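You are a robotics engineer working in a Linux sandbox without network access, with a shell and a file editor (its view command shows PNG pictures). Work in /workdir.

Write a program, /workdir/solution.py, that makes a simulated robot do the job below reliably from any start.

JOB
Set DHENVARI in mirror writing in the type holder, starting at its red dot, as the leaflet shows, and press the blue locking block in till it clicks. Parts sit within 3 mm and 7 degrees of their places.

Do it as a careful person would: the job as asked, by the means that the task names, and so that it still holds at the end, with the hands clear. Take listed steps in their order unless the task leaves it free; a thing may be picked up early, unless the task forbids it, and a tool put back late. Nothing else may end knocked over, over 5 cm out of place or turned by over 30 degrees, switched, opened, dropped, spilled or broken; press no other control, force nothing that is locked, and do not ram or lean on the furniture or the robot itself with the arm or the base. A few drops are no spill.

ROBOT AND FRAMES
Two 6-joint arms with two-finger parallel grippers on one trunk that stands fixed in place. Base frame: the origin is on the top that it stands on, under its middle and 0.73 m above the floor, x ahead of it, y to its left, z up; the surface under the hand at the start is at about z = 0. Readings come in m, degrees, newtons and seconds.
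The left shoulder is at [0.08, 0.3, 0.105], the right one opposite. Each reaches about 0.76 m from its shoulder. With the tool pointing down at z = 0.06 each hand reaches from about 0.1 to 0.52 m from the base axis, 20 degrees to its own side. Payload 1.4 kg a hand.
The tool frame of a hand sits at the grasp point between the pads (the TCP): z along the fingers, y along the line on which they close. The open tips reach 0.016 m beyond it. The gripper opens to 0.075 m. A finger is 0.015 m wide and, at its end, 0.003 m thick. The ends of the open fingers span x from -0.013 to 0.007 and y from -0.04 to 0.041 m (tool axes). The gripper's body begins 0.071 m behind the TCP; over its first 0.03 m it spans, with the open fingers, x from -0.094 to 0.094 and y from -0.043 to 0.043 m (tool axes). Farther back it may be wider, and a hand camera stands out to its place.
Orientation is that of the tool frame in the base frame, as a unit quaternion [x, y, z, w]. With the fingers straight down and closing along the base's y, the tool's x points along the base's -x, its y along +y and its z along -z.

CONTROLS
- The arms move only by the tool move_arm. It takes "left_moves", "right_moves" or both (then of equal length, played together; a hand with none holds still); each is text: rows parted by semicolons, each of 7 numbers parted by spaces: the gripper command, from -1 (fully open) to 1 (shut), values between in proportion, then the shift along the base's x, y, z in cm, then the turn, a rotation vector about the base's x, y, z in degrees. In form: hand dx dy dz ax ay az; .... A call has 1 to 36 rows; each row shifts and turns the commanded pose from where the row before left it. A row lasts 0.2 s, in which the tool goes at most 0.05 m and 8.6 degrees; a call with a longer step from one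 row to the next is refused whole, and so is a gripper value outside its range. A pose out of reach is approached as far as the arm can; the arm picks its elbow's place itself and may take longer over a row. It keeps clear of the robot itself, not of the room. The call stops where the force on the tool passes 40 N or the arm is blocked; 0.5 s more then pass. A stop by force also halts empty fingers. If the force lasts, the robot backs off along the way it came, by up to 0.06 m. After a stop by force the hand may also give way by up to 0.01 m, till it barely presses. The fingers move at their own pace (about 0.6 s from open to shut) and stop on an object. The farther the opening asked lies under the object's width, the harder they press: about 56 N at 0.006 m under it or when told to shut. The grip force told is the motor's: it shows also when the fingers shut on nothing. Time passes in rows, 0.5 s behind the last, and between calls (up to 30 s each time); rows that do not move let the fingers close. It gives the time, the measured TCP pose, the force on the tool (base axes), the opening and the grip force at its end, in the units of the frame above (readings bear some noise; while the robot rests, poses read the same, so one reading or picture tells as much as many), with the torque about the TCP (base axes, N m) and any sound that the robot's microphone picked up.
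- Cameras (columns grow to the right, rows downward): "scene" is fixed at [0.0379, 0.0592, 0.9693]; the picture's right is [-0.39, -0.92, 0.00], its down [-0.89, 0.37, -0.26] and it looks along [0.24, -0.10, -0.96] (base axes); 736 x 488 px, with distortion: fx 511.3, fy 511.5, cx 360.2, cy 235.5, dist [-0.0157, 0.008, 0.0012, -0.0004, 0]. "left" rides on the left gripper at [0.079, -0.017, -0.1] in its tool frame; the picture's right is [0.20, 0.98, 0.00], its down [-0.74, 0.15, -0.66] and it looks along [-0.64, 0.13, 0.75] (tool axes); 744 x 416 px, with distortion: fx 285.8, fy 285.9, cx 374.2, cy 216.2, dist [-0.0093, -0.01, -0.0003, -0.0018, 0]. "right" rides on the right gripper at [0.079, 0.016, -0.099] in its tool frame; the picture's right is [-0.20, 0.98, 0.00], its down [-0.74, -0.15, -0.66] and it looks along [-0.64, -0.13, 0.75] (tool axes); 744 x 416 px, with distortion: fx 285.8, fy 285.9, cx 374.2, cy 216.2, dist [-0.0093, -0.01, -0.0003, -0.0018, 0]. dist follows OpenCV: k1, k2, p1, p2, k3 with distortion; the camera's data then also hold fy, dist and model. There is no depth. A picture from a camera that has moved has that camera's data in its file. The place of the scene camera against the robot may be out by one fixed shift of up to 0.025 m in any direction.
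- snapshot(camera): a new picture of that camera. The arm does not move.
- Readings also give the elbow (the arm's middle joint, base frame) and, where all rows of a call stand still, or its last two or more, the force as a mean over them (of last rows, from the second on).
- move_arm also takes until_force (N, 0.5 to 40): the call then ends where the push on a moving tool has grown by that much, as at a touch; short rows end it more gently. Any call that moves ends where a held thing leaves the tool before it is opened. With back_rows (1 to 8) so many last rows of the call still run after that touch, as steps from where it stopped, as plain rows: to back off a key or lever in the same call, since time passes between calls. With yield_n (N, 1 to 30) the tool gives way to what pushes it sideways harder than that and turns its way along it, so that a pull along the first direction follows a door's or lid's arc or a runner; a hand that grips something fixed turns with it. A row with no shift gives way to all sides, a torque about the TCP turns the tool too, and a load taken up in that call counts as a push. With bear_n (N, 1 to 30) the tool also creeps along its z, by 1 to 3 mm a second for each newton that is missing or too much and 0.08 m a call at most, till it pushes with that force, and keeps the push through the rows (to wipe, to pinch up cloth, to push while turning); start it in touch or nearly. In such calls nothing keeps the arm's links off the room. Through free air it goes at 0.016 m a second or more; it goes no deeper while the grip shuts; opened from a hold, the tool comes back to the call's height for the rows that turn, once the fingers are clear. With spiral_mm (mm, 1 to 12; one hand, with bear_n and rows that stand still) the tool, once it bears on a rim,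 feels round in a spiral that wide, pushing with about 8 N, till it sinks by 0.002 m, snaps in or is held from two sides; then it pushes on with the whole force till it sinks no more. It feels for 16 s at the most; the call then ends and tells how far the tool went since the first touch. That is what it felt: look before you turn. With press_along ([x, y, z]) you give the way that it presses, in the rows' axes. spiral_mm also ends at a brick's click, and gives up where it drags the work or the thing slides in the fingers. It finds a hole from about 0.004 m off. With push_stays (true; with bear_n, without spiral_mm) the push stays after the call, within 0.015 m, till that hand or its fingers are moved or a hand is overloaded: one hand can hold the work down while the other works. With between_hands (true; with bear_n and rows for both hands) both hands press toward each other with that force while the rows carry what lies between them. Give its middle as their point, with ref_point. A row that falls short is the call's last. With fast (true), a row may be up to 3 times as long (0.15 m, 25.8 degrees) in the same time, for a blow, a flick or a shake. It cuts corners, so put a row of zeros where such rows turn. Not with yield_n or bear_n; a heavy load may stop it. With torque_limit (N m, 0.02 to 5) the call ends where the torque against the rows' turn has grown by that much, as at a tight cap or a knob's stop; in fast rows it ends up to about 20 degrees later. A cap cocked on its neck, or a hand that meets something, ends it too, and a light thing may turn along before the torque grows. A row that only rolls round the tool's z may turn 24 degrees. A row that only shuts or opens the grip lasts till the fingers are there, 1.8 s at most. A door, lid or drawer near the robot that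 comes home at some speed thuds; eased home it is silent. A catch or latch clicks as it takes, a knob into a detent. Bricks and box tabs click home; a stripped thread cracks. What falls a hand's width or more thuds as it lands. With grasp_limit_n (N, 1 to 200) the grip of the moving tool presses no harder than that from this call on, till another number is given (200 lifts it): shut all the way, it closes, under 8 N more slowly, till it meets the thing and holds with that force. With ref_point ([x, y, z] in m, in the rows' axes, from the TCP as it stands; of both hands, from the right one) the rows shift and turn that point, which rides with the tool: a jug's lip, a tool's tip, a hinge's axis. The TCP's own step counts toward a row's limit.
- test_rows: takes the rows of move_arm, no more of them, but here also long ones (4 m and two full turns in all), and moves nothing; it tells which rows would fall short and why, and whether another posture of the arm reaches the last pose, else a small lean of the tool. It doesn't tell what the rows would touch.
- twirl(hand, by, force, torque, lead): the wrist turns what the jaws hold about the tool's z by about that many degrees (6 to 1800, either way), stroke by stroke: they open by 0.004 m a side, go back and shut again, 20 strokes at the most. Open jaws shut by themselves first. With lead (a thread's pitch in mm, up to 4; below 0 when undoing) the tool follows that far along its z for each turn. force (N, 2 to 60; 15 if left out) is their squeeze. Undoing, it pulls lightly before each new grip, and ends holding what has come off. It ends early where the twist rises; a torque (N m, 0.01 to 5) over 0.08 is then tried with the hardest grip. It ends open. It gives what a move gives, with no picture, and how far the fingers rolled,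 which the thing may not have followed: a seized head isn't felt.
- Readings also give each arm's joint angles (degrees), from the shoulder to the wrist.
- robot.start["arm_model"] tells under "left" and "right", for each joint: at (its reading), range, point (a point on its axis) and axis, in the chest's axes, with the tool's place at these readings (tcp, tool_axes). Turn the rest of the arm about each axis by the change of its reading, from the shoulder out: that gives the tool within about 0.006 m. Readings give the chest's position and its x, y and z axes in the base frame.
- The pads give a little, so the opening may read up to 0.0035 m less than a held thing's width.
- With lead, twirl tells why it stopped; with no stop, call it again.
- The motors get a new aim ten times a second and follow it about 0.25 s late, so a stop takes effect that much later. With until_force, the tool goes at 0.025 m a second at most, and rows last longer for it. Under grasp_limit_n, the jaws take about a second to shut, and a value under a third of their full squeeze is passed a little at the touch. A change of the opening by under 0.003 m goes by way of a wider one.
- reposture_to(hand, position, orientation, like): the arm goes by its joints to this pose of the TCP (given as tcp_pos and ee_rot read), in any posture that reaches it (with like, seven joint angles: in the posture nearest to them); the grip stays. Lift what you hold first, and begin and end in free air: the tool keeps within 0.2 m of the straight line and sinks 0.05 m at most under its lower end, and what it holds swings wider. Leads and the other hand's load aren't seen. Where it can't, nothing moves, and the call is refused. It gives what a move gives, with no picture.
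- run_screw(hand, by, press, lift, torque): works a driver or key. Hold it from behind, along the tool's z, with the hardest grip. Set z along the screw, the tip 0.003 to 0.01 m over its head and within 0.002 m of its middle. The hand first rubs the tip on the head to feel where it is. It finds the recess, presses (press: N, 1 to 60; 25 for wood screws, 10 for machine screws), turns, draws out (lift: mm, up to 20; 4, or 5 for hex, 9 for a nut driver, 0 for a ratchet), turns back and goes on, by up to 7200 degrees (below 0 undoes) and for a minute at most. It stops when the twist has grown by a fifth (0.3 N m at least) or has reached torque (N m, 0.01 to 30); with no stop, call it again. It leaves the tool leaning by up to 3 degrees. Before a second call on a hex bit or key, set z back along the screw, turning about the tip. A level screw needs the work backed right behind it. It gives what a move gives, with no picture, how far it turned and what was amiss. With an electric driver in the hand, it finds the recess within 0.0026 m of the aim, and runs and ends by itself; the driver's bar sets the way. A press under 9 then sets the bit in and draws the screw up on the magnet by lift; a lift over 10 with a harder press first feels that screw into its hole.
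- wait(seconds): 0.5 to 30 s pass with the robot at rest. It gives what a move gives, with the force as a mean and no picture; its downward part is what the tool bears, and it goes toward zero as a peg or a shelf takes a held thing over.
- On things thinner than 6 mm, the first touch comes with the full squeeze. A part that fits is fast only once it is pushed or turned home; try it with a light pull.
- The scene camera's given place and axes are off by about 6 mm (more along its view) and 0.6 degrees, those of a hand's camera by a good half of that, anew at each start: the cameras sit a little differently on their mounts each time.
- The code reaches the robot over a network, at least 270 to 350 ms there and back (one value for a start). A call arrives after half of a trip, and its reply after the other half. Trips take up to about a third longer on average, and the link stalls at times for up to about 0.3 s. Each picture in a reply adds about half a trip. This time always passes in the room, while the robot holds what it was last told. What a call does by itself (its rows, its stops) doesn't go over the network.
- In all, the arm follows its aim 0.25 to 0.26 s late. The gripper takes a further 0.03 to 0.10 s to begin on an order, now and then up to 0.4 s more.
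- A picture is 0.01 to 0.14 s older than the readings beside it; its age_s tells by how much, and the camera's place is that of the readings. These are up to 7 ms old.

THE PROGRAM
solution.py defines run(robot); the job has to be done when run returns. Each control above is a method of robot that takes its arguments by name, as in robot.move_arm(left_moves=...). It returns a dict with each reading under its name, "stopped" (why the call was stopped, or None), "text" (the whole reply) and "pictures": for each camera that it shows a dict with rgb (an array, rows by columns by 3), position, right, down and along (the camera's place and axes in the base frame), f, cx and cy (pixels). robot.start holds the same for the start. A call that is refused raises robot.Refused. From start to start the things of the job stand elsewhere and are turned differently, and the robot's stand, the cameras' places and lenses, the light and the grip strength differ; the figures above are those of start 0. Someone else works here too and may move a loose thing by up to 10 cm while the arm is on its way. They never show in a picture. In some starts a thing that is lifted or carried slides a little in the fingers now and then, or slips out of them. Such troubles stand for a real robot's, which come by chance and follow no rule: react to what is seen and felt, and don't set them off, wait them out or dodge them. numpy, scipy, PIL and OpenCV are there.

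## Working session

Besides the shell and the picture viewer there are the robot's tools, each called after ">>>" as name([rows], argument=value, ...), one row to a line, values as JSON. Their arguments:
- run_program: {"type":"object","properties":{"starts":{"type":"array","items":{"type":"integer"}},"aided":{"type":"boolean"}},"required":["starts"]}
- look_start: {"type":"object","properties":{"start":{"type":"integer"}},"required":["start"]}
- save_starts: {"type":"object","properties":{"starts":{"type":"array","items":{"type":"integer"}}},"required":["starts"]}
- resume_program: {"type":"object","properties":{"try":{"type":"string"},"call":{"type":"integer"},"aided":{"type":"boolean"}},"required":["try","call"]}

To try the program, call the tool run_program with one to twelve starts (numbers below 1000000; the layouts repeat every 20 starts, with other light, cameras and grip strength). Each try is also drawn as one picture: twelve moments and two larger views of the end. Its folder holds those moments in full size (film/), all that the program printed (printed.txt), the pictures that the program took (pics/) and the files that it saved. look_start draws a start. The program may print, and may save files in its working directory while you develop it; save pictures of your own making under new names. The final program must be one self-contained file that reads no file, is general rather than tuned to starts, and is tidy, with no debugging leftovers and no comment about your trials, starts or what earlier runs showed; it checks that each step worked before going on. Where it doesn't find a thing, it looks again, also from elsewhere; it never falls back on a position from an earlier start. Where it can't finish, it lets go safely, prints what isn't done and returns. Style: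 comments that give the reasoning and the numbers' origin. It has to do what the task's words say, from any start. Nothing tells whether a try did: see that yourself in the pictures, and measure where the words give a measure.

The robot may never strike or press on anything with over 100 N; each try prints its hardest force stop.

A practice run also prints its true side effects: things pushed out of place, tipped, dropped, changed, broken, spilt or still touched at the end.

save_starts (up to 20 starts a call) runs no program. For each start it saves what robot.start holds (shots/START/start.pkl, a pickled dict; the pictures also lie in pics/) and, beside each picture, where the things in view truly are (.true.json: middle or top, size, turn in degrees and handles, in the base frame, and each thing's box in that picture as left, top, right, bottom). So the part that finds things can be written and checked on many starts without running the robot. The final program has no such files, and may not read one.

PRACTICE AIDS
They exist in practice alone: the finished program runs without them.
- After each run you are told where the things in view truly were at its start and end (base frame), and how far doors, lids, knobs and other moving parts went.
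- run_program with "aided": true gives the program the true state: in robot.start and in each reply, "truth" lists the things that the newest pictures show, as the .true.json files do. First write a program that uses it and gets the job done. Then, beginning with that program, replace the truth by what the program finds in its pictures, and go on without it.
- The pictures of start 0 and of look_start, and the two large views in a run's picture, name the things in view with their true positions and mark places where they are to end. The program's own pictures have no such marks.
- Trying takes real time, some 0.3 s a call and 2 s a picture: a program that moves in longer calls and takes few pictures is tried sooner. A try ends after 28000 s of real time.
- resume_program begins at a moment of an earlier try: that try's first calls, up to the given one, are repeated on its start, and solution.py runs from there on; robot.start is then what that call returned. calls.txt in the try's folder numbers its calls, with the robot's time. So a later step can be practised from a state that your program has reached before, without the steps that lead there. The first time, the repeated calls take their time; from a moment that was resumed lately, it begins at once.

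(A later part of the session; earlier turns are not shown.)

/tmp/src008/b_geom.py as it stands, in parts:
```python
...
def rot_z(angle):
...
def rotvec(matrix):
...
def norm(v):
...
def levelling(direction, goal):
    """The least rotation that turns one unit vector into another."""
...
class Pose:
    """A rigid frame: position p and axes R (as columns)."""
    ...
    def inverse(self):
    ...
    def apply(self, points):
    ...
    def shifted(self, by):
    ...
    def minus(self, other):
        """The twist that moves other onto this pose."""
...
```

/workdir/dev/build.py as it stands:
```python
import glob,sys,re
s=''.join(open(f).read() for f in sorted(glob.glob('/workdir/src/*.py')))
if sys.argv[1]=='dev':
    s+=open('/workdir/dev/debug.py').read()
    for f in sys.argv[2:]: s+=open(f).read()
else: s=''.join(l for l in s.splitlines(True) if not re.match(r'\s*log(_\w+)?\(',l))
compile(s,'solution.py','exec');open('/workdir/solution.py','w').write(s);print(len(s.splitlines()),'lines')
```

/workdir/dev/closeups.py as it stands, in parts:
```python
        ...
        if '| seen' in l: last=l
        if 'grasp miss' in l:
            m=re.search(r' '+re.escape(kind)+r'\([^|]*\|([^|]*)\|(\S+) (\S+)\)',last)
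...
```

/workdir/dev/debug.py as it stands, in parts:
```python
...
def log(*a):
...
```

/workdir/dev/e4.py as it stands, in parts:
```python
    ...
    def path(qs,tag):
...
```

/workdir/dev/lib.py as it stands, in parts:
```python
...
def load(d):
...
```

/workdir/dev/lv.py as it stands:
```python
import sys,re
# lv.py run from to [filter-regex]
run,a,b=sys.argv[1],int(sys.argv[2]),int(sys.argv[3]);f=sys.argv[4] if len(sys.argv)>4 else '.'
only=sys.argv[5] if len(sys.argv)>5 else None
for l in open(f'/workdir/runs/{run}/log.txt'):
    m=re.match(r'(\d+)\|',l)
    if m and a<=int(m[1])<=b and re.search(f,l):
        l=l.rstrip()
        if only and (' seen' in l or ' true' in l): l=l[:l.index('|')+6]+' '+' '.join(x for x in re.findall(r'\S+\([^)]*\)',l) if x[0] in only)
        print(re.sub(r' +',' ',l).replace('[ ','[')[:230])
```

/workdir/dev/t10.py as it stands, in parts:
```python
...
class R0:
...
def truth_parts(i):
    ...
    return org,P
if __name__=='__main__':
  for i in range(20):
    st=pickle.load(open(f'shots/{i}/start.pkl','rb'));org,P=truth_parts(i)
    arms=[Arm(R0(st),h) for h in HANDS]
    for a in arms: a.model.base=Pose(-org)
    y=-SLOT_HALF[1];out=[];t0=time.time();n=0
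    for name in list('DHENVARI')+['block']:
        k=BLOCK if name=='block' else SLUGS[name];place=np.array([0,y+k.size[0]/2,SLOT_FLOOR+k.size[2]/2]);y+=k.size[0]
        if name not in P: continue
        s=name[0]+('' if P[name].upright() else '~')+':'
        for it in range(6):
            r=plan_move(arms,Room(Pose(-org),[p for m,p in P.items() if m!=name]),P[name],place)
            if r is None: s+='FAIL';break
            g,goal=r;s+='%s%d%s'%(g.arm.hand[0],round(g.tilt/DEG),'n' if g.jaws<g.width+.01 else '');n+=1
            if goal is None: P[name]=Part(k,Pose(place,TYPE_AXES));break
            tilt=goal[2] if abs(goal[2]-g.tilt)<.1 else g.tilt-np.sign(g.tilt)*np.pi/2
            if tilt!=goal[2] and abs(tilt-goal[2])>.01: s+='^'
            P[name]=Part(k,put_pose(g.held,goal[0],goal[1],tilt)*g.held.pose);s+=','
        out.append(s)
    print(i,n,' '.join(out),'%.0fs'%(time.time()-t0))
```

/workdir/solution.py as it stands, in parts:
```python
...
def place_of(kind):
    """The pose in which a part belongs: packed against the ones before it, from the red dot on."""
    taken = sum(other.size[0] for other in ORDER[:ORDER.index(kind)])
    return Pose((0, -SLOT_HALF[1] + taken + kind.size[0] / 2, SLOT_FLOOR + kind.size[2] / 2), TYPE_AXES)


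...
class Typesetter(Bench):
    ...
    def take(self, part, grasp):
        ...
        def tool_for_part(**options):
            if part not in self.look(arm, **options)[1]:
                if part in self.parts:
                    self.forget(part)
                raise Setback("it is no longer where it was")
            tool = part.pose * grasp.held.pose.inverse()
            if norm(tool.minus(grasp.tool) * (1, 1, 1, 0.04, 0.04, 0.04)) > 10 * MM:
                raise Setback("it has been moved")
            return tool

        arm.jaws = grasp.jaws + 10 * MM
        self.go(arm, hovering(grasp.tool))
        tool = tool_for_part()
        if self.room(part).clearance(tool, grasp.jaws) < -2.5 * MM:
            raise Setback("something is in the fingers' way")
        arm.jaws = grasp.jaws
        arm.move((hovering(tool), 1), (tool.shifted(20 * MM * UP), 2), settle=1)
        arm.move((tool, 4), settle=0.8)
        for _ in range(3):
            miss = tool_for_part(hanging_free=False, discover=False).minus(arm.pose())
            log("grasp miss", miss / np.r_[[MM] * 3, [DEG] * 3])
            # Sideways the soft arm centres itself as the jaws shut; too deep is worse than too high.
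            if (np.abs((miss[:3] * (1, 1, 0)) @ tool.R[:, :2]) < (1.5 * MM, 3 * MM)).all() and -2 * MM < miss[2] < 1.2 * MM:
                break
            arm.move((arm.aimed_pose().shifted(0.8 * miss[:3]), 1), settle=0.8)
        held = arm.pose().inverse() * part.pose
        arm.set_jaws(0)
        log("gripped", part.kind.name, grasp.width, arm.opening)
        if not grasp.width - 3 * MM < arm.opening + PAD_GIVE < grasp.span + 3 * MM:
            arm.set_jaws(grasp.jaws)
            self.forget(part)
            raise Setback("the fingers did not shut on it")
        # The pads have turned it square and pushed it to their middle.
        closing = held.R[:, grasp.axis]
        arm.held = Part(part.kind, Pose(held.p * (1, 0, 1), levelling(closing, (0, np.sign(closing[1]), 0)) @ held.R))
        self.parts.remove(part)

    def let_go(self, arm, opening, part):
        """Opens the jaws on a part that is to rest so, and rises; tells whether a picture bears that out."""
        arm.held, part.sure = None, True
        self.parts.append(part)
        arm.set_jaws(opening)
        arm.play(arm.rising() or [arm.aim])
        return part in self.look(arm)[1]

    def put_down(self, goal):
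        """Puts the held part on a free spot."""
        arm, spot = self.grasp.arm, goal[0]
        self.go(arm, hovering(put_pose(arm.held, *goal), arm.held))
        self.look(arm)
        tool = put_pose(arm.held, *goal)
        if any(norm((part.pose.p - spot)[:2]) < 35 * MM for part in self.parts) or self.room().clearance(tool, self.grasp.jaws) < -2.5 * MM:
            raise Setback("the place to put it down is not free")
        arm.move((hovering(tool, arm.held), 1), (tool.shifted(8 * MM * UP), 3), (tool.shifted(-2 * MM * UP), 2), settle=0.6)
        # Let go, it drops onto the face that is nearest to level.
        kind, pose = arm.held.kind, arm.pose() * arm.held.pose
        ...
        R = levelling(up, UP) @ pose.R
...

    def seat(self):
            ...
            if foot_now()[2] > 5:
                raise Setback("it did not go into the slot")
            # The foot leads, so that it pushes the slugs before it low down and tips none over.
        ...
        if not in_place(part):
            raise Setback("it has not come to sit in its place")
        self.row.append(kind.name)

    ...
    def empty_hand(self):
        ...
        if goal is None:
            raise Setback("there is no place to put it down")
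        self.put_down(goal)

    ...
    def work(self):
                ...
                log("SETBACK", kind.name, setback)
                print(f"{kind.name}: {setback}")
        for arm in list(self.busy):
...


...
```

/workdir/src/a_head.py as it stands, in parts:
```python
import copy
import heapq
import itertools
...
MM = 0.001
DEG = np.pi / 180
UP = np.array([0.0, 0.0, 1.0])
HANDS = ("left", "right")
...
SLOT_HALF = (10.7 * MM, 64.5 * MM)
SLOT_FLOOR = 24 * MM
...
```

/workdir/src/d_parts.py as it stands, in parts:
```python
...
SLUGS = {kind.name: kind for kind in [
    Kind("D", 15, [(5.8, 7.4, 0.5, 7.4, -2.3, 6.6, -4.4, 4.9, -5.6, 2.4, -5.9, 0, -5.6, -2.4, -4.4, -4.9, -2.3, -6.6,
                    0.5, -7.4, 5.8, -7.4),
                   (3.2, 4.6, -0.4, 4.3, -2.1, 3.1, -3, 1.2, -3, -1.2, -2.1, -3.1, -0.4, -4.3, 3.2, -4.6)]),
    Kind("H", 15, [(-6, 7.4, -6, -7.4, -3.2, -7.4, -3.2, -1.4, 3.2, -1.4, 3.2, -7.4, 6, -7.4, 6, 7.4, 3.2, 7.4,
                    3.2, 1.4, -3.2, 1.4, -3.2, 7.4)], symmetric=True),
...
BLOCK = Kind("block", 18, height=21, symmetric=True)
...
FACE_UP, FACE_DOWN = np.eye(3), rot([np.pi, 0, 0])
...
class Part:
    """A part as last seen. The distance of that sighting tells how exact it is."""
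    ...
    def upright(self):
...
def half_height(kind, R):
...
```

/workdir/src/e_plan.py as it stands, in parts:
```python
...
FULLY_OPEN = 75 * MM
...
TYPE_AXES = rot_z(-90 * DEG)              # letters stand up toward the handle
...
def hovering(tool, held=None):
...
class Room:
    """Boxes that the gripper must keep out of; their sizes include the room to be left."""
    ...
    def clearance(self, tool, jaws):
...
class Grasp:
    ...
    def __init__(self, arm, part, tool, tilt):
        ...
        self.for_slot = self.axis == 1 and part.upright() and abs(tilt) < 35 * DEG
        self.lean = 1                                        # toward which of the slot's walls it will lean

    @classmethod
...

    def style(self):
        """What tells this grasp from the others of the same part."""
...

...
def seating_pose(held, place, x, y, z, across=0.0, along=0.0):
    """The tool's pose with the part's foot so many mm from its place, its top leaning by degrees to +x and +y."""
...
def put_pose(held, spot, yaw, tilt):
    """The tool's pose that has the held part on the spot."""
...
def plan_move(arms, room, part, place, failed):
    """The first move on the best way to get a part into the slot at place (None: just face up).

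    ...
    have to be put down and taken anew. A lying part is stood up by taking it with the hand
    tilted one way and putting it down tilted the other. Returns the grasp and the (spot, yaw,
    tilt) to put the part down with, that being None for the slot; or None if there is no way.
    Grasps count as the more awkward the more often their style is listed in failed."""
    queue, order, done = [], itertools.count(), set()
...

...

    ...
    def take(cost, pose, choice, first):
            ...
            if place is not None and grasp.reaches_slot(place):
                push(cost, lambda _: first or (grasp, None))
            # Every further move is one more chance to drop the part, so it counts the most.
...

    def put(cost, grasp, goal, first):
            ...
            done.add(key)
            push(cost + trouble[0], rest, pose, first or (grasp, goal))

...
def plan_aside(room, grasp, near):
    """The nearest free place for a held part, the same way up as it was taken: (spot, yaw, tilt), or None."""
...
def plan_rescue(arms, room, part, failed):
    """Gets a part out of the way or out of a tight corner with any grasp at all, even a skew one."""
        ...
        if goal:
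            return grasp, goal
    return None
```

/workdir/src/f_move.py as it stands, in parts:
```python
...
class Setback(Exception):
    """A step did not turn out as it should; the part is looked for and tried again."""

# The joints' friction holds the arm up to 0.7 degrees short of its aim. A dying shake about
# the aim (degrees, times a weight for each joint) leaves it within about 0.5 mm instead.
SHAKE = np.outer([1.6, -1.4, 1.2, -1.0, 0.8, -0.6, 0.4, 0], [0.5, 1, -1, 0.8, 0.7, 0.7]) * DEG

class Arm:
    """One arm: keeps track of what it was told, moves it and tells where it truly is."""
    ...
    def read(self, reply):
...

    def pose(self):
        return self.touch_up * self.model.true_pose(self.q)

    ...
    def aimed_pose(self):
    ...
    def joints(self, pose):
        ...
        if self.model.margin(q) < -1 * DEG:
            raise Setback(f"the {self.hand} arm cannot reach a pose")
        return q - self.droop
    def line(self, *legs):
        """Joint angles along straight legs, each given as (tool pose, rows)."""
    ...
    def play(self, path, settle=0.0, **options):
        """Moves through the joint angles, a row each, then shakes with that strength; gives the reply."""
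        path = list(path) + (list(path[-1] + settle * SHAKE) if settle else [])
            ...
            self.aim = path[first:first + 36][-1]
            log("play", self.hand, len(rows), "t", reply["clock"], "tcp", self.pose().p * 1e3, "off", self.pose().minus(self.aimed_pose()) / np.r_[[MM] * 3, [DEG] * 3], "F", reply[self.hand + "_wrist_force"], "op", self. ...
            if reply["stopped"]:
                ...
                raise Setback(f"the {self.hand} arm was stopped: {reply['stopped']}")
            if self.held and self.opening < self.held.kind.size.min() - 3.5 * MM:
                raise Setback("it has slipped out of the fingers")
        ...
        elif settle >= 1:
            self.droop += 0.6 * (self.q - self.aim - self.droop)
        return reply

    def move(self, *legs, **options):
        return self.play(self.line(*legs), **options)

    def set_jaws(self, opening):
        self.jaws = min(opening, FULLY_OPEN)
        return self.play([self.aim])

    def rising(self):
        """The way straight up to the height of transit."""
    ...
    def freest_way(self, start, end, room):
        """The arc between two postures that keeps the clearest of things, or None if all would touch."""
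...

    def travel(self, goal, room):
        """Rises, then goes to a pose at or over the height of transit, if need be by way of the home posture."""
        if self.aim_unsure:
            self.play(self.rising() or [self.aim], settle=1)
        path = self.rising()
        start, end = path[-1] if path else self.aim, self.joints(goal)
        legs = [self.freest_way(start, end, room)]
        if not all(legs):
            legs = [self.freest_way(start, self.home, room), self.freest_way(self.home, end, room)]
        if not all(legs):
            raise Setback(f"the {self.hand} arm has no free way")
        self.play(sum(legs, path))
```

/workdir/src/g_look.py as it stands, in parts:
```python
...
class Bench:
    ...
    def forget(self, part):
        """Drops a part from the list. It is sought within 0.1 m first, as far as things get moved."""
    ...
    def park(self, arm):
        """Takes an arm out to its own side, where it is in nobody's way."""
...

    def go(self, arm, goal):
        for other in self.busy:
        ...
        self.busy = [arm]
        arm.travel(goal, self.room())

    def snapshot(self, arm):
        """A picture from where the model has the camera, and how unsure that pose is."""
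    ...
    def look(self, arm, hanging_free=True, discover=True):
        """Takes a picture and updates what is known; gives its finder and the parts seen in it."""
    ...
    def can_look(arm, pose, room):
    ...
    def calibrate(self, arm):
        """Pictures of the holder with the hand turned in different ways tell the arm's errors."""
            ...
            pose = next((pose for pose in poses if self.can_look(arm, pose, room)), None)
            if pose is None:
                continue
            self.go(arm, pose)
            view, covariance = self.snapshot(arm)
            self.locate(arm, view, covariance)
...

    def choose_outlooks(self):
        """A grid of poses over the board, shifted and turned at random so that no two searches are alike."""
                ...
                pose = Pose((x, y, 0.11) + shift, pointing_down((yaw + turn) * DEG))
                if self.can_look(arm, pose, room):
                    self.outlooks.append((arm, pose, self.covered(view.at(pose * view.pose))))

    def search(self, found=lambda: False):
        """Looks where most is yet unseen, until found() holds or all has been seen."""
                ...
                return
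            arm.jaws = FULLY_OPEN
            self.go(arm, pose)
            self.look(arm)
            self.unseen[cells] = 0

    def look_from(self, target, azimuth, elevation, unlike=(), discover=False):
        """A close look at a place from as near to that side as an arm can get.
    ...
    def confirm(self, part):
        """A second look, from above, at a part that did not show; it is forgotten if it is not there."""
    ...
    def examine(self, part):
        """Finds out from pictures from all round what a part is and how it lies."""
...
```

```bash
cd /workdir; for s in 0 1 4 5 6 8 9 10; do echo -n "$s: "; awk '/PLAN/{h=substr($4,1,1)} /gripped/{printf "%s%s:%.1f ", h, substr($3,1,1), ($4-$5)*1000}' runs/008_start$s/log.txt; echo; done; python dev/lv.py 008_start9 337 351 'play' | awk '{print $NF}' | tr '\n' ' '
```

```text
0: lD:1.0 rD:0.9 lH:1.2 lE:1.6 lE:1.5 rE:1.3 lE:1.0 rN:1.0 lV:1.2 lA:1.0 rR:1.0 rR:1.0 rI:1.1 rb:1.0 
1: lD:0.9 rD:1.1 lH:0.9 rH:1.3 lE:0.7 lN:0.5 rN:0.5 lN:1.3 rN:0.9 rV:0.9 lA:1.1 rR:1.1 lR:0.9 lI:1.1 rb:1.0 
4: lD:1.2 lD:0.6 lD:0.7 rD:1.1 lH:0.9 lE:1.1 rE:1.3 lN:0.9 rV:0.5 lV:0.8 lA:0.7 rR:1.2 lI:1.2 rb:0.7 rb:0.9 lb:0.0 
5: lD:1.1 lH:1.0 lE:0.6 lN:1.0 lV:0.8 lA:1.4 lR:1.0 lI:1.0 rb:0.8 lb:1.2 lb:1.1 lb:1.1 lb:0.8 lb:1.1 lb:1.4 
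6: lD:1.4 rD:0.8 l?:1.1 l?:0.1 r?:1.5 lH:1.0 lE:1.1 rN:0.9 lV:1.2 lA:0.9 rR:0.9 rR:1.2 lR:1.1 lI:1.1 rb:1.3 lb:1.0 
8: lD:1.0 lH:0.9 lE:1.0 lE:1.0 lE:0.8 lN:1.3 rV:1.1 lA:0.7 rR:1.1 lR:1.0 lI:1.2 lb:1.0 
9: lD:0.7 rD:1.0 lH:1.0 lE:1.1 lN:0.7 rV:0.5 rV:0.8 rV:1.4 lA:1.1 lA:0.9 rA:0.6 rR:0.8 lI:1.0 rb:0.8 lb:1.0 
10: lD:1.1 rD:0.9 rH:1.0 rE:1.1 rE:1.0 lN:1.1 rN:0.9 rV:0.8 lA:1.4 lA:1.3 r?:1.5 r?:1.1 r?:0.7 r?:1.2 rR:0.8 lR:1.0 lI:0.9 rb:1.1 
0.019 0.019 0.019 0.019 0.019 0.019 0.019 0.019 0.019 0.019 0.019 0.019 
```

```bash
cd /workdir; export OMP_NUM_THREADS=1; cat > dev/ed.py <<'E'
def edit(p,*pairs):
    p='/workdir/src/'+p;s=open(p).read()
    for a,b in pairs:
        assert s.count(a)==1,(p,a,s.count(a))
        s=s.replace(a,b)
    open(p,'w').write(s)
def between(p,a,b,new):
    p='/workdir/src/'+p;s=open(p).read();assert s.count(a)==1,(a,s.count(a));i=s.index(a);j=s.index(b,i) if b else len(s)
    open(p,'w').write(s[:i]+new+s[j:])
E
cat > src/h_job.py <<'E'


# ------------------------------------------------------------------------------- the job
WORD = "DHENVARI"
ORDER = [SLUGS[letter] for letter in WORD] + [BLOCK]
PAD_GIVE = 1 * MM    # by how much the opening reads less than the width of what is held (to 0.25 mm)
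HARDEST_PRESS = 32   # N; the catch takes at 10 to 25, and the robot stops itself at 40


def place_of(kind):
    """The pose in which a part belongs: packed against the ones before it, from the red dot on."""
    taken = sum(other.size[0] for other in ORDER[:ORDER.index(kind)])
    return Pose((0, -SLOT_HALF[1] + taken + kind.size[0] / 2, SLOT_FLOOR + kind.size[2] / 2), TYPE_AXES)


def in_place(part, distance=2.2 * MM):
    """Whether a part sits so near to its place and within 5 degrees (the job allows 3 mm and 7)."""
    place = place_of(part.kind)
    misses = [(part.pose * Pose(R=rot_z(turn * np.pi))).minus(place) for turn in range(1 + part.kind.symmetric)]
    return any(norm(miss[:3]) < distance and norm(miss[3:]) < 5 * DEG for miss in misses)


def with_axes_swapped(part, first, second):
    """The pose of a box in the same place whose two sides of nearly equal length were mixed up."""
    R = part.pose.R.copy()
    R[:, [first, second]] = R[:, [second, first]] * (1, -1)
    R = R if R[2, 2] > -0.5 else R @ FACE_DOWN
    return Pose(part.pose.p + (half_height(part.kind, R) - half_height(part.kind, part.pose.R)) * UP, R)


class Typesetter(Bench):
    def __init__(self, robot):
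        super().__init__(robot)
        self.grasp = None      # the grasp last tried
        self.failed = []       # styles of the grasps that came to nothing
        self.chores = [self.find_kit, self.calibrate_arms, self.search]   # to be done before the next part

    def approach(self, part, grasp):
        """Brings the open fingers round a part, checking in pictures that it is still there."""
        arm = grasp.arm

        def tool_for_part(**options):
            part.distance = np.inf   # only a picture that shows the fingers too is good enough now
            if part not in self.look(arm, **options)[1]:
                self.confirm(part)
                raise Setback("it does not show where it was")
            tool = part.pose * grasp.held.pose.inverse()
            if norm(tool.minus(grasp.tool) * (1, 1, 1, 0.04, 0.04, 0.04)) > 10 * MM:
                raise Setback("it has been moved")
            return tool

        self.go(arm, hovering(grasp.tool), grasp.jaws + 10 * MM)
        tool = tool_for_part()
        if self.room(part).clearance(tool, grasp.jaws) < -2 * MM:
            raise Setback("something is in the fingers' way")
        arm.jaws = grasp.jaws
        arm.move((hovering(tool), 1), (tool.shifted(20 * MM * UP), 2), settle=1)
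        arm.move((tool, 4), settle=0.8)
        for tries_left in (2, 1, 0):
            miss = tool_for_part(hanging_free=False, discover=False).minus(arm.pose())[:3]
            log("grasp miss", miss / MM)
            # Sideways the soft arm centres itself as the jaws shut; too deep is worse than too high.
            beside = np.abs((miss * (1, 1, 0)) @ tool.R[:, :2]) / (1.5 * MM, 3 * MM)
            propped = arm.pose().p[2] - arm.aimed_pose().p[2] > 7 * MM   # more than friction can explain
            if propped or not tries_left or (beside.max() < 1 and -2 * MM < miss[2] < 1.2 * MM):
                break
            arm.move((arm.aimed_pose().shifted(0.8 * miss), 1), settle=0.8)
        # A part that is hard to get at is moved by whatever hold there is, but not set with it.
        if norm(miss) > (4 * MM if grasp.goal is None else 7.5 * MM):
            raise Setback("the fingers do not get round it")
        if propped:
            arm.move((arm.pose(), 2))

    def take(self, part, grasp):
        """Grips a part, and checks by the opening that it is held as planned."""
        arm, self.grasp = grasp.arm, grasp
        part.pose = grasp.tool * grasp.held.pose   # for a symmetric part, the way round that was planned
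        self.approach(part, grasp)
        held = arm.pose().inverse() * part.pose
        widths = [arm.set_jaws(0) + PAD_GIVE]
        # The block's sides differ by as little as 1 mm, which takes a few grips to be sure of.
        while part.kind is BLOCK and len(widths) < 4 and 0.3 * MM < abs(np.mean(widths) - grasp.width) < 4 * MM:
            arm.set_jaws(grasp.jaws)
            widths.append(arm.set_jaws(0) + PAD_GIVE)
        width = np.mean(widths)
        log("gripped", part.kind.name, grasp.width, width, np.array(widths) / MM)
        axis = np.argmin(np.abs(part.kind.size - width))
        if abs(part.kind.size[axis] - width) > (2.5 if part.kind.name == "?" else 1.5) * MM:
            self.forget(part)
            raise Setback("the fingers did not shut on it")
        if axis != grasp.axis:
            part.pose, part.sure = with_axes_swapped(part, axis, grasp.axis), part.kind is BLOCK
            raise Setback("it lies otherwise than it looked")
        # The pads have turned it square and pushed it to their middle.
        closing = held.R[:, axis]
        arm.held = Part(part.kind, Pose(held.p * (1, 0, 1), levelling(closing, (0, np.sign(closing[1]), 0)) @ held.R))
        self.parts.remove(part)

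    def let_go(self, arm, part):
        """Opens the jaws on a part that is to rest so, and rises; tells whether a picture bears that out."""
        arm.held, part.sure = None, part.kind.name != "?"
        self.parts.append(part)
        arm.set_jaws(self.grasp.width + 14 * MM)
        arm.play(arm.rising() or [arm.aim])
        return part in self.look(arm)[1] or self.confirm(part)

    def put_down(self, goal):
        """Puts the held part on a free spot."""
        arm, spot = self.grasp.arm, goal[0]
        self.go(arm, hovering(put_pose(arm.held, *goal), arm.held))
        self.look(arm)
        tool = put_pose(arm.held, *goal)
        taken = any(norm((part.pose.p - spot)[:2]) < 35 * MM for part in self.parts)
        if taken or self.room().clearance(tool, self.grasp.jaws) < -2.5 * MM:
            raise Setback("the place to put it down is not free")
        arm.move((hovering(tool, arm.held), 1), (tool.shifted(8 * MM * UP), 3), (tool.shifted(-2 * MM * UP), 2),
                 settle=0.6)
        # Let go, it drops onto the face that is nearest to level.
        kind, pose = arm.held.kind, arm.pose() * arm.held.pose
        up = max((sign * axis for axis in pose.R.T for sign in (-1, 1)), key=lambda axis: axis[2])
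        R = levelling(up, UP) @ pose.R
        self.let_go(arm, Part(kind, Pose((*pose.p[:2], spot[2] + half_height(kind, R)), R)))

    def seat(self):
        """Sets the held part into the slot, which is only 1.4 mm wider, and brings it home."""
        arm, kind, lean = self.grasp.arm, self.grasp.held.kind, self.grasp.lean
        place = place_of(kind)

        def tool(x, y, z, across=0.0, along=0.0):
            return seating_pose(arm.held, place.p, lean * x, y, z, lean * across, along)

        def foot():
            """How many mm the part's foot is from its place."""
            down = -kind.size[2] / 2 * UP
            log("    foot", kind.name, ((arm.pose() * arm.held.pose).apply(down) - place.apply(down)) / MM * (lean, 1, 1), rotvec((arm.pose() * arm.held.pose).R @ TYPE_AXES.T) / DEG)
            return ((arm.pose() * arm.held.pose).apply(down) - place.apply(down)) / MM

        gap = 4 if kind is BLOCK else 6
        self.go(arm, hovering(tool(-2, gap, 0, 6), arm.held))
        self.look(arm)
        arm.move((hovering(tool(-2, gap, 0, 6), arm.held), 1), (tool(-2, gap, 17, 6), 3), settle=1)
        self.look(arm, discover=False)
        self.chores, arm.clicked = [self.check_row], False
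        foot()  # log
        if kind is BLOCK:
            # It has under 2 mm to spare, so it goes down along the last slug, pushing the row tight.
            arm.move((tool(-2, gap, 14, 6), 2), (tool(-2, -8, 13, 6), 4), settle=0.3)
            gap = -5
        # Leaning by 6 degrees, its low edge dips 2 mm into the slot while the high one lands on the rim.
        # The low edge then finds the far wall, and the high one drops in. The joints are soft, so
        # aiming 10 mm beyond a wall presses with a few newtons.
        for reach in (10, 14):
            arm.move((tool(-2, gap, 2, 6), 5))
            foot()  # log
            arm.move((tool(reach, gap, -2, 6), 6), settle=0.3)
            foot()  # log
            arm.move((tool(6, gap, -8, 3), 3), (tool(0, gap, -8, 0), 3))
            if foot()[2] < 5.5:   # on the rim it would read 7 to 10
                break
            arm.move((tool(-2, gap, 15, 6), 4))
        else:
            raise Setback("it did not go into the slot")
        if kind is BLOCK:
            self.press_home(arm, tool)
        else:
            # The foot leads, so that it pushes the slugs before it low down and tips none over.
            arm.move((tool(0, gap, 1, 0, 3), 2), (tool(0, -12, 0, 0, 3), 7), settle=0.3)
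            arm.move((tool(0, foot()[1] - 4, 0, 0, 1.5), 2))
        foot()  # log
        part = Part(kind, place)
        shown = self.let_go(arm, part)
        log("set", kind.name, shown, part.pose.minus(place) / np.r_[[MM] * 3, [DEG] * 3])
        if not (arm.clicked if kind is BLOCK else shown and in_place(part)):
            raise Setback("it has not come to sit in its place")
        self.row.append(kind.name)
        self.chores = [self.check_row] if kind is BLOCK else []

    @staticmethod
    def press_home(arm, tool):
        """Aims ever deeper, about 0.8 N a millimetre at most, until the catch is heard."""
        depth = 8
        while not arm.clicked and arm.force < HARDEST_PRESS and depth < 80:
            depth += min(HARDEST_PRESS + 2 - arm.force, 8)
            arm.move((tool(0, -2, -depth), 3))
        # A light pull would undo the catch again, so the hand keeps bearing down until it is open.
        arm.move((arm.pose().shifted(-5 * MM * UP), 4))
        if not arm.clicked:
            raise Setback("it did not click")

    def check_row(self):
        """Looks at the row from two sides, and cuts it back to before a part that neither bears out."""
        doubted = list(self.row)
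        for azimuth in (130, 230, 180):
            if doubted:
                middle = np.mean([place_of(kind).p for kind in ORDER if kind.name in doubted], axis=0)
                for kind in ORDER[:len(self.row)]:
                    self.parts = [part for part in self.parts if part.kind is not kind] + [Part(kind, place_of(kind))]
                seen = self.look_from(middle, azimuth * DEG, 65 * DEG)[1]
                # The block has only its outline to be measured by, but its catch tells its place.
                good = [part.kind.name for part in seen if part.kind.name in doubted
                        and in_place(part, (4.5 if part.kind is BLOCK else 3) * MM)]
                doubted = [name for name in doubted if name not in good]
        log("CHECK", self.row, doubted)
        for name in self.row[::-1] if doubted else []:
            self.forget(self.part(name))
            self.row.pop()
            if name == doubted[0]:
                break

    def find(self, kind):
        """The part of this kind, or else a slug that has not been read yet, or None."""
        def candidate():
            unread = [part for part in self.parts if part.kind.name == "?" and kind is not BLOCK]
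            return self.part(kind.name) or min(unread, key=lambda part: part.sure, default=None)

        for _ in range(3):
            self.search(candidate)
            if candidate():
                return candidate()
            self.unseen[:] = 1
        return None

    def free_hand(self):
        """After a setback: lets go of a doubtful grip, notes a lost part, or puts aside what is still held."""
        arm = self.grasp.arm
        if arm.held and arm.lost_hold():
            self.forget(Part(arm.held.kind, arm.pose()))
            arm.held = None
        if arm.held:
            self.grasp.held = arm.held
            goal = plan_aside(self.room(), self.grasp, arm.pose().p)
            if goal is None:
                raise Setback("there is no place to put it down")
            self.put_down(goal)
        elif arm.jaws == 0:
            arm.set_jaws(self.grasp.jaws)

    def step(self, part, kind):
        """Does the next thing toward setting a part, which is of this kind or yet unread."""
        if not part.sure:
            self.examine(part)
            return
        if part.kind is kind and kind is not BLOCK and in_place(part):
            self.row.append(kind.name)
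            return
        place = place_of(kind).p
        in_the_way = [other for other in self.parts if other is not part and other.kind.name not in self.row
                      and (np.abs(other.pose.p - place) < (0.035, 0.04, 1)).all()]
        part = max(in_the_way, key=lambda other: other.pose.p[1], default=part)
        room, target = self.room(part), place if part.kind is kind else None
        grasp = None if in_the_way else plan_move(self.arms, room, part, target, self.failed)
        grasp = grasp or plan_rescue(self.arms, room, part, self.failed)
        if grasp is None:
            self.forget(part)
            raise Setback("there is no way to get hold of it")
        log("PLAN", part.kind.name, grasp.arm.hand, grasp.axis, grasp.tilt / DEG, grasp.jaws, grasp.span, grasp.lean, grasp.goal and (grasp.goal[0] / MM, round(grasp.goal[1] / DEG), round(grasp.goal[2] / DEG)))
        self.failed.append(grasp.style())
        self.take(part, grasp)
        if grasp.goal:
            self.put_down(grasp.goal)
        else:
            self.seat()
        self.failed.pop()

    def work(self):
        """Takes one step after another; what goes wrong is looked at afresh and tried another way."""
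        setbacks = 0
        for _ in range(90):   # a smooth job takes 15 to 30 steps
            kind = ORDER[min(len(self.row), len(ORDER) - 1)]
            try:
                if self.grasp:
                    self.free_hand()
                if self.chores:
                    self.chores[0]()
                    self.chores.pop(0)
                    continue
                part = len(self.row) < len(ORDER) and setbacks < 20 and self.find(kind)
                if not part:
                    return
                self.step(part, kind)
            except Setback as setback:
                setbacks += 1
                log("SETBACK", kind.name, setback)
                print(f"{kind.name}: {setback}")

    def withdraw(self):
        """Puts down whatever is still held, and takes both hands clear."""
        if self.grasp:
            with contextlib.suppress(Setback):
                self.free_hand()
        for arm in self.busy:
            with contextlib.suppress(Setback):
                self.park(arm)


def run(robot):
    setter = Typesetter(robot)
    try:
        setter.work()
    finally:
        setter.withdraw()
    missing = [kind.name for kind in ORDER[len(setter.row):]]
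    if missing or setter.chores:
        print("Not done:", "still to be set are " + ", ".join(missing) if missing else "the last check")
    else:
        print(f"{WORD} is set, and the block has clicked in.")
E
python - <<'E'
import sys;sys.path.insert(0,'dev')
from ed import *
edit('a_head.py',('import copy\n','import contextlib\nimport copy\n'))
edit('e_plan.py',
("        self.lean = 1                                        # toward which of the slot's walls it will lean\n",
 "        self.goal = None   # the (spot, yaw, tilt) to put the part down with; None for the slot\n        self.lean = 1      # toward which of the slot's walls the part will lean\n"),
('''    def style(self):''','''    def toward(self, goal):
        other = copy.copy(self)
        other.goal = goal
        return other

    def style(self):'''),
("lambda _: first or (grasp, None))","lambda _: first or grasp)"),
("first or (grasp, goal))","first or grasp.toward(goal))"),
("            return grasp, goal\n","            return grasp.toward(goal)\n"),
('''tilted one way and putting it down tilted the other. Returns the grasp and the (spot, yaw,
    tilt) to put the part down with, that being None for the slot; or None if there is no way.
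    Grasps count''','''tilted one way and putting it down tilted the other. Returns the grasp, or None if there is
    no way. Grasps count'''))
edit('f_move.py',
('''

# The joints' friction''','''

class NoWay(Setback):
    """An arm cannot get to a pose, and has not set out for it."""


# The joints' friction'''),
('raise Setback(f"the {self.hand} arm cannot reach a pose")','raise NoWay(f"the {self.hand} arm cannot reach a pose")'),
('raise Setback(f"the {self.hand} arm has no free way")','raise NoWay(f"the {self.hand} arm has no free way")'),
("if self.held and self.opening < self.held.kind.size.min() - 3.5 * MM:","if self.held and self.lost_hold():"),
('''    def pose(self):''','''    def lost_hold(self):
        return self.opening < self.held.kind.size.min() - 3.5 * MM

    def pose(self):'''),
('''        self.jaws = min(opening, FULLY_OPEN)
        return self.play([self.aim])
''','''        """Asks for an opening, and gives the one that is reached."""
        self.jaws = min(opening, FULLY_OPEN)
        self.play([self.aim])
        return self.opening
'''),
("then shakes with that strength; gives the reply.","then shakes with that strength."),
('''            self.droop += 0.6 * (self.q - self.aim - self.droop)
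        return reply
''','''            self.droop += 0.6 * (self.q - self.aim - self.droop)
'''),
("        return self.play(self.line(*legs), **options)","        self.play(self.line(*legs), **options)"),
('''    def travel(self, goal, room):''','''    def travel(self, goal, room, jaws=None):'''),
('''        if self.aim_unsure:
            self.play(self.rising() or [self.aim], settle=1)
''','''        if self.aim_unsure:
            self.play(self.rising() or [self.aim], settle=1)
        if jaws is not None:
            self.play(self.rising())   # the fingers open only once they are clear of everything
            self.jaws = min(jaws, FULLY_OPEN)
'''),
('''reply["stopped"] or "", reply.get("sound", ""))''','''reply["stopped"] or "")'''))
edit('g_look.py',
("    def go(self, arm, goal):","    def go(self, arm, goal, jaws=None):"),
("        arm.travel(goal, self.room())\n\n    def snapshot","        arm.travel(goal, self.room(), jaws)\n\n    def can_go(self, arm, pose):\n        \"\"\"Takes the open hand to a pose to look from, if there is a way.\"\"\"\n        with contextlib.suppress(NoWay):\n            self.go(arm, pose, FULLY_OPEN)\n            return True\n        return False\n\n    def snapshot"),
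('''            if pose is None:
                continue
            self.go(arm, pose)
''','''            if pose is None or not self.can_go(arm, pose):
                continue
'''),
('''    def choose_outlooks(self):''','''    def calibrate_arms(self):
        for arm in list(self.busy) + [arm for arm in self.arms if arm not in self.busy]:
            self.calibrate(arm)

    def choose_outlooks(self):'''),
('''            arm.jaws = FULLY_OPEN
            self.go(arm, pose)
            self.look(arm)
            self.unseen[cells] = 0
''','''            if self.can_go(arm, pose):
                self.look(arm)
                self.unseen[cells] = 0
            cells[:] = False
'''),
('''            if self.can_look(arm, pose, room):
                arm.jaws = FULLY_OPEN
                self.go(arm, pose)
                return''','''            if self.can_look(arm, pose, room) and self.can_go(arm, pose):
                return'''))
s=open('dev/build.py').read()
s=s.replace("if not re.match(r'\\s*log(_\\w+)?\\(',l))","if not re.match(r'\\s*log(_\\w+)?\\(',l) and not l.endswith('  # log\\n'))");open('dev/build.py','w').write(s)
E
cat dev/build.py | tail -2; python dev/build.py dev
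```

```text
else: s=''.join(l for l in s.splitlines(True) if not re.match(r'\s*log(_\w+)?\(',l) and not l.endswith('  # log\n'))
compile(s,'solution.py','exec');open('/workdir/solution.py','w').write(s);print(len(s.splitlines()),'lines')
1889 lines
```

```bash
cd /workdir; export OMP_NUM_THREADS=1 OPENBLAS_NUM_THREADS=1; python - <<'E'
import sys;sys.path.insert(0,'dev')
from ed import *
edit('h_job.py',("grasp.axis), part.kind is BLOCK\n","grasp.axis), part.kind.name not in SLUGS\n"))
s=open('dev/t10.py').read()
s=s[:s.index("if __name__")]+'''if __name__=='__main__':
  for i in map(int,sys.argv[1:]):
    st=pickle.load(open(f'shots/{i}/start.pkl','rb'));org,P=truth_parts(i)
    arms=[Arm(R0(st),h) for h in HANDS]
    for a in arms: a.model.base=Pose(-org)
    out=[];t0=time.time();n=0
    def way(arm,a,b,room):
        try: s,e=arm.joints(a) if a else arm.home,arm.joints(b)
        except NoWay: return '!R'
        if arm.freest_way(s,e,room): return ''
        return '!h' if arm.freest_way(s,arm.home,room) and arm.freest_way(arm.home,e,room) else '!W'
    for k in ORDER:
        name=k.name;place=place_of(k).p
        if name not in P: continue
        s=name[0]+('' if P[name].upright() else '~')+':'
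        for it in range(6):
            room=Room(Pose(-org),[p for m,p in P.items() if m!=name])
            g=plan_move(arms,room,P[name],place,[])
            if g is None: s+='*';g=plan_rescue(arms,room,P[name],[])
            if g is None: s+='FAIL';break
            goal=g.goal;arm=g.arm;s+='%s%d%s%s'%(g.arm.hand[0],round(g.tilt/DEG),'n' if g.jaws<g.width+.01 else '','L' if g.lean<0 and goal is None else '');n+=1
            arm.held=None;arm.jaws=g.jaws+.01;s+=way(arm,None,hovering(g.tool),room)
            arm.held=g.held;arm.jaws=0;end=put_pose(g.held,*goal) if goal else seating_pose(g.held,place,-2*g.lean,6,0,6*g.lean)
            s+=way(arm,hovering(g.tool,g.held),hovering(end,g.held),room)
            if goal is None: P[name]=Part(k,Pose(place,TYPE_AXES));break
            pose=end*g.held.pose;up=max((sg*a for a in pose.R.T for sg in(-1,1)),key=lambda a:a[2]);R=levelling(up,UP)@pose.R
            P[name]=Part(k,Pose((*pose.p[:2],goal[0][2]+half_height(k,R)),R));s+=','
        out.append(s)
    print(i,n,' '.join(out),'%.0fs'%(time.time()-t0),flush=True)
'''
open('dev/t10.py','w').write(s)
E
(python dev/t10.py 0 1 2 3 4 5 6 7 8 9 > /tmp/a.txt 2>&1 &  python dev/t10.py 10 11 12 13 14 15 16 17 18 19 > /tmp/b.txt 2>&1; wait); cat /tmp/a.txt /tmp/b.txt
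```

```text
0 11 D:l0L H:l0L E~:r-27,r41,r0L N:r0L V:l0L A:l-14 R:r0L I:r0L b:r-14 58s
1 12 D:l0L H:l0L E:l0L N~:l0,r41,r0L V:r-27 A:l-14 R:r0,l0L I:l0L b:r-14 104s
2 12 D~:l14n,l-41,l0L H:l0L E:l0 N:l-14 V:r0,l0 A:l14L R:l14L I:l0 b:l-27 61s
3 11 D:l14nL H:l-14 E:l0 N:l0 V:l0 A:l0 R:r0,l0 I:r-27 b~:r-41,l0 35s
4 11 D:l14L H:l0L E:*l-27n,r-14L N:l0 V:r0,l0 A:l0 R:r-27 I:l0 b:r-27 8s
5 10 D:l0 H:l0 E:l0 N:l-27 V:l27 A:l0 R:l-14 I:l0 b:r0,l0 9s
6 14 D:l0,l0L H~:l-41!h,l0L E:l0L N:r-14 V:l0L A:l0L R:r0,r0L I~:r0,r41,r0L b:r-14 122s
7 10 D:l0L H:l0 E:l0 N:r-14L V:l0 A:l-27 R:r0,l0 I:l0 b:l-14 5s
8 8 D:l0 E:l0 N:l-27 V:r-27 A:l0 R:r-27L I:l0 b:l-27 4s
9 10 D:l-14 H:l0L E:l0L N:l0L V:r14,r0L A:l0L R:r0L I:l0L b:r-14 3s
10 12 D:l0L H:l0L E:r0,r0L N:l0L V:r0L A:l0,l0L R~:l-41,r0L I:l0L b:r-14 16s
11 10 D:l0L H:l-14 E:r-27 N:r0L V:r0L A:l0,l0L R:r-27 I:l0L b:r-14 10s
12 11 D:l-14,l0L H:*l-27,l0L E:l0 N:l0 V:r-14L A:l0 R:l14L I:l0 b:r-27 15s
13 10 D:r0 H:l0L E:r0 N:r0 V:l0L A:l0,l0L R:r0L I:l0L b:r0L 10s
14 11 D:l0,l0L H:l0L E:r0,r0L N:r0L V:r0L A:r0L R:r-14 I:l0L b:r-14 8s
15 11 D:l-14L H:l-14 E:l-14 N:r0L V:r0L A:l0,l0L R:r0,r0L I:l0L b:r-14 15s
16 13 D:l0L H:l-14 E~:r-41,r-14L N:r-14L V:r14,l0 A:l0 R:l-14 I:l-14 b~:r14,r-41,l0 123s
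17 15 D:l0L H~:l0,l41!h,l0L E~:l14,l41!h,l0L N:l0L V:r0,r0L A:l0,l0L R:r0L I:l0L b:r-14 120s
18 13 D:l0L H:l0L E:l0,l0L N:l0L V:r0,l0L A:l0,l0 R:r0,l0 I:l0 b:r-14L 9s
19 10 D:l0 H:l0 E:l-27,l0 N:l-27 V:l0 A:l0 R:l14L I:l0 b:l-27 5s
```

```bash
cd /workdir; export OMP_NUM_THREADS=1 OPENBLAS_NUM_THREADS=1; python dev/build.py dev; wc -l solution.py src/*.py; python -c "import ast;ast.parse(open('solution.py').read())"; ls runs | tail -5
```

```text
1889 lines
  1889 solution.py
    28 src/a_head.py
   280 src/b_geom.py
   162 src/c_arm.py
   337 src/d_parts.py
   254 src/e_plan.py
   168 src/f_move.py
   307 src/g_look.py
   306 src/h_job.py
  3731 total
008_start5
008_start6
008_start7
008_start8
008_start9
```

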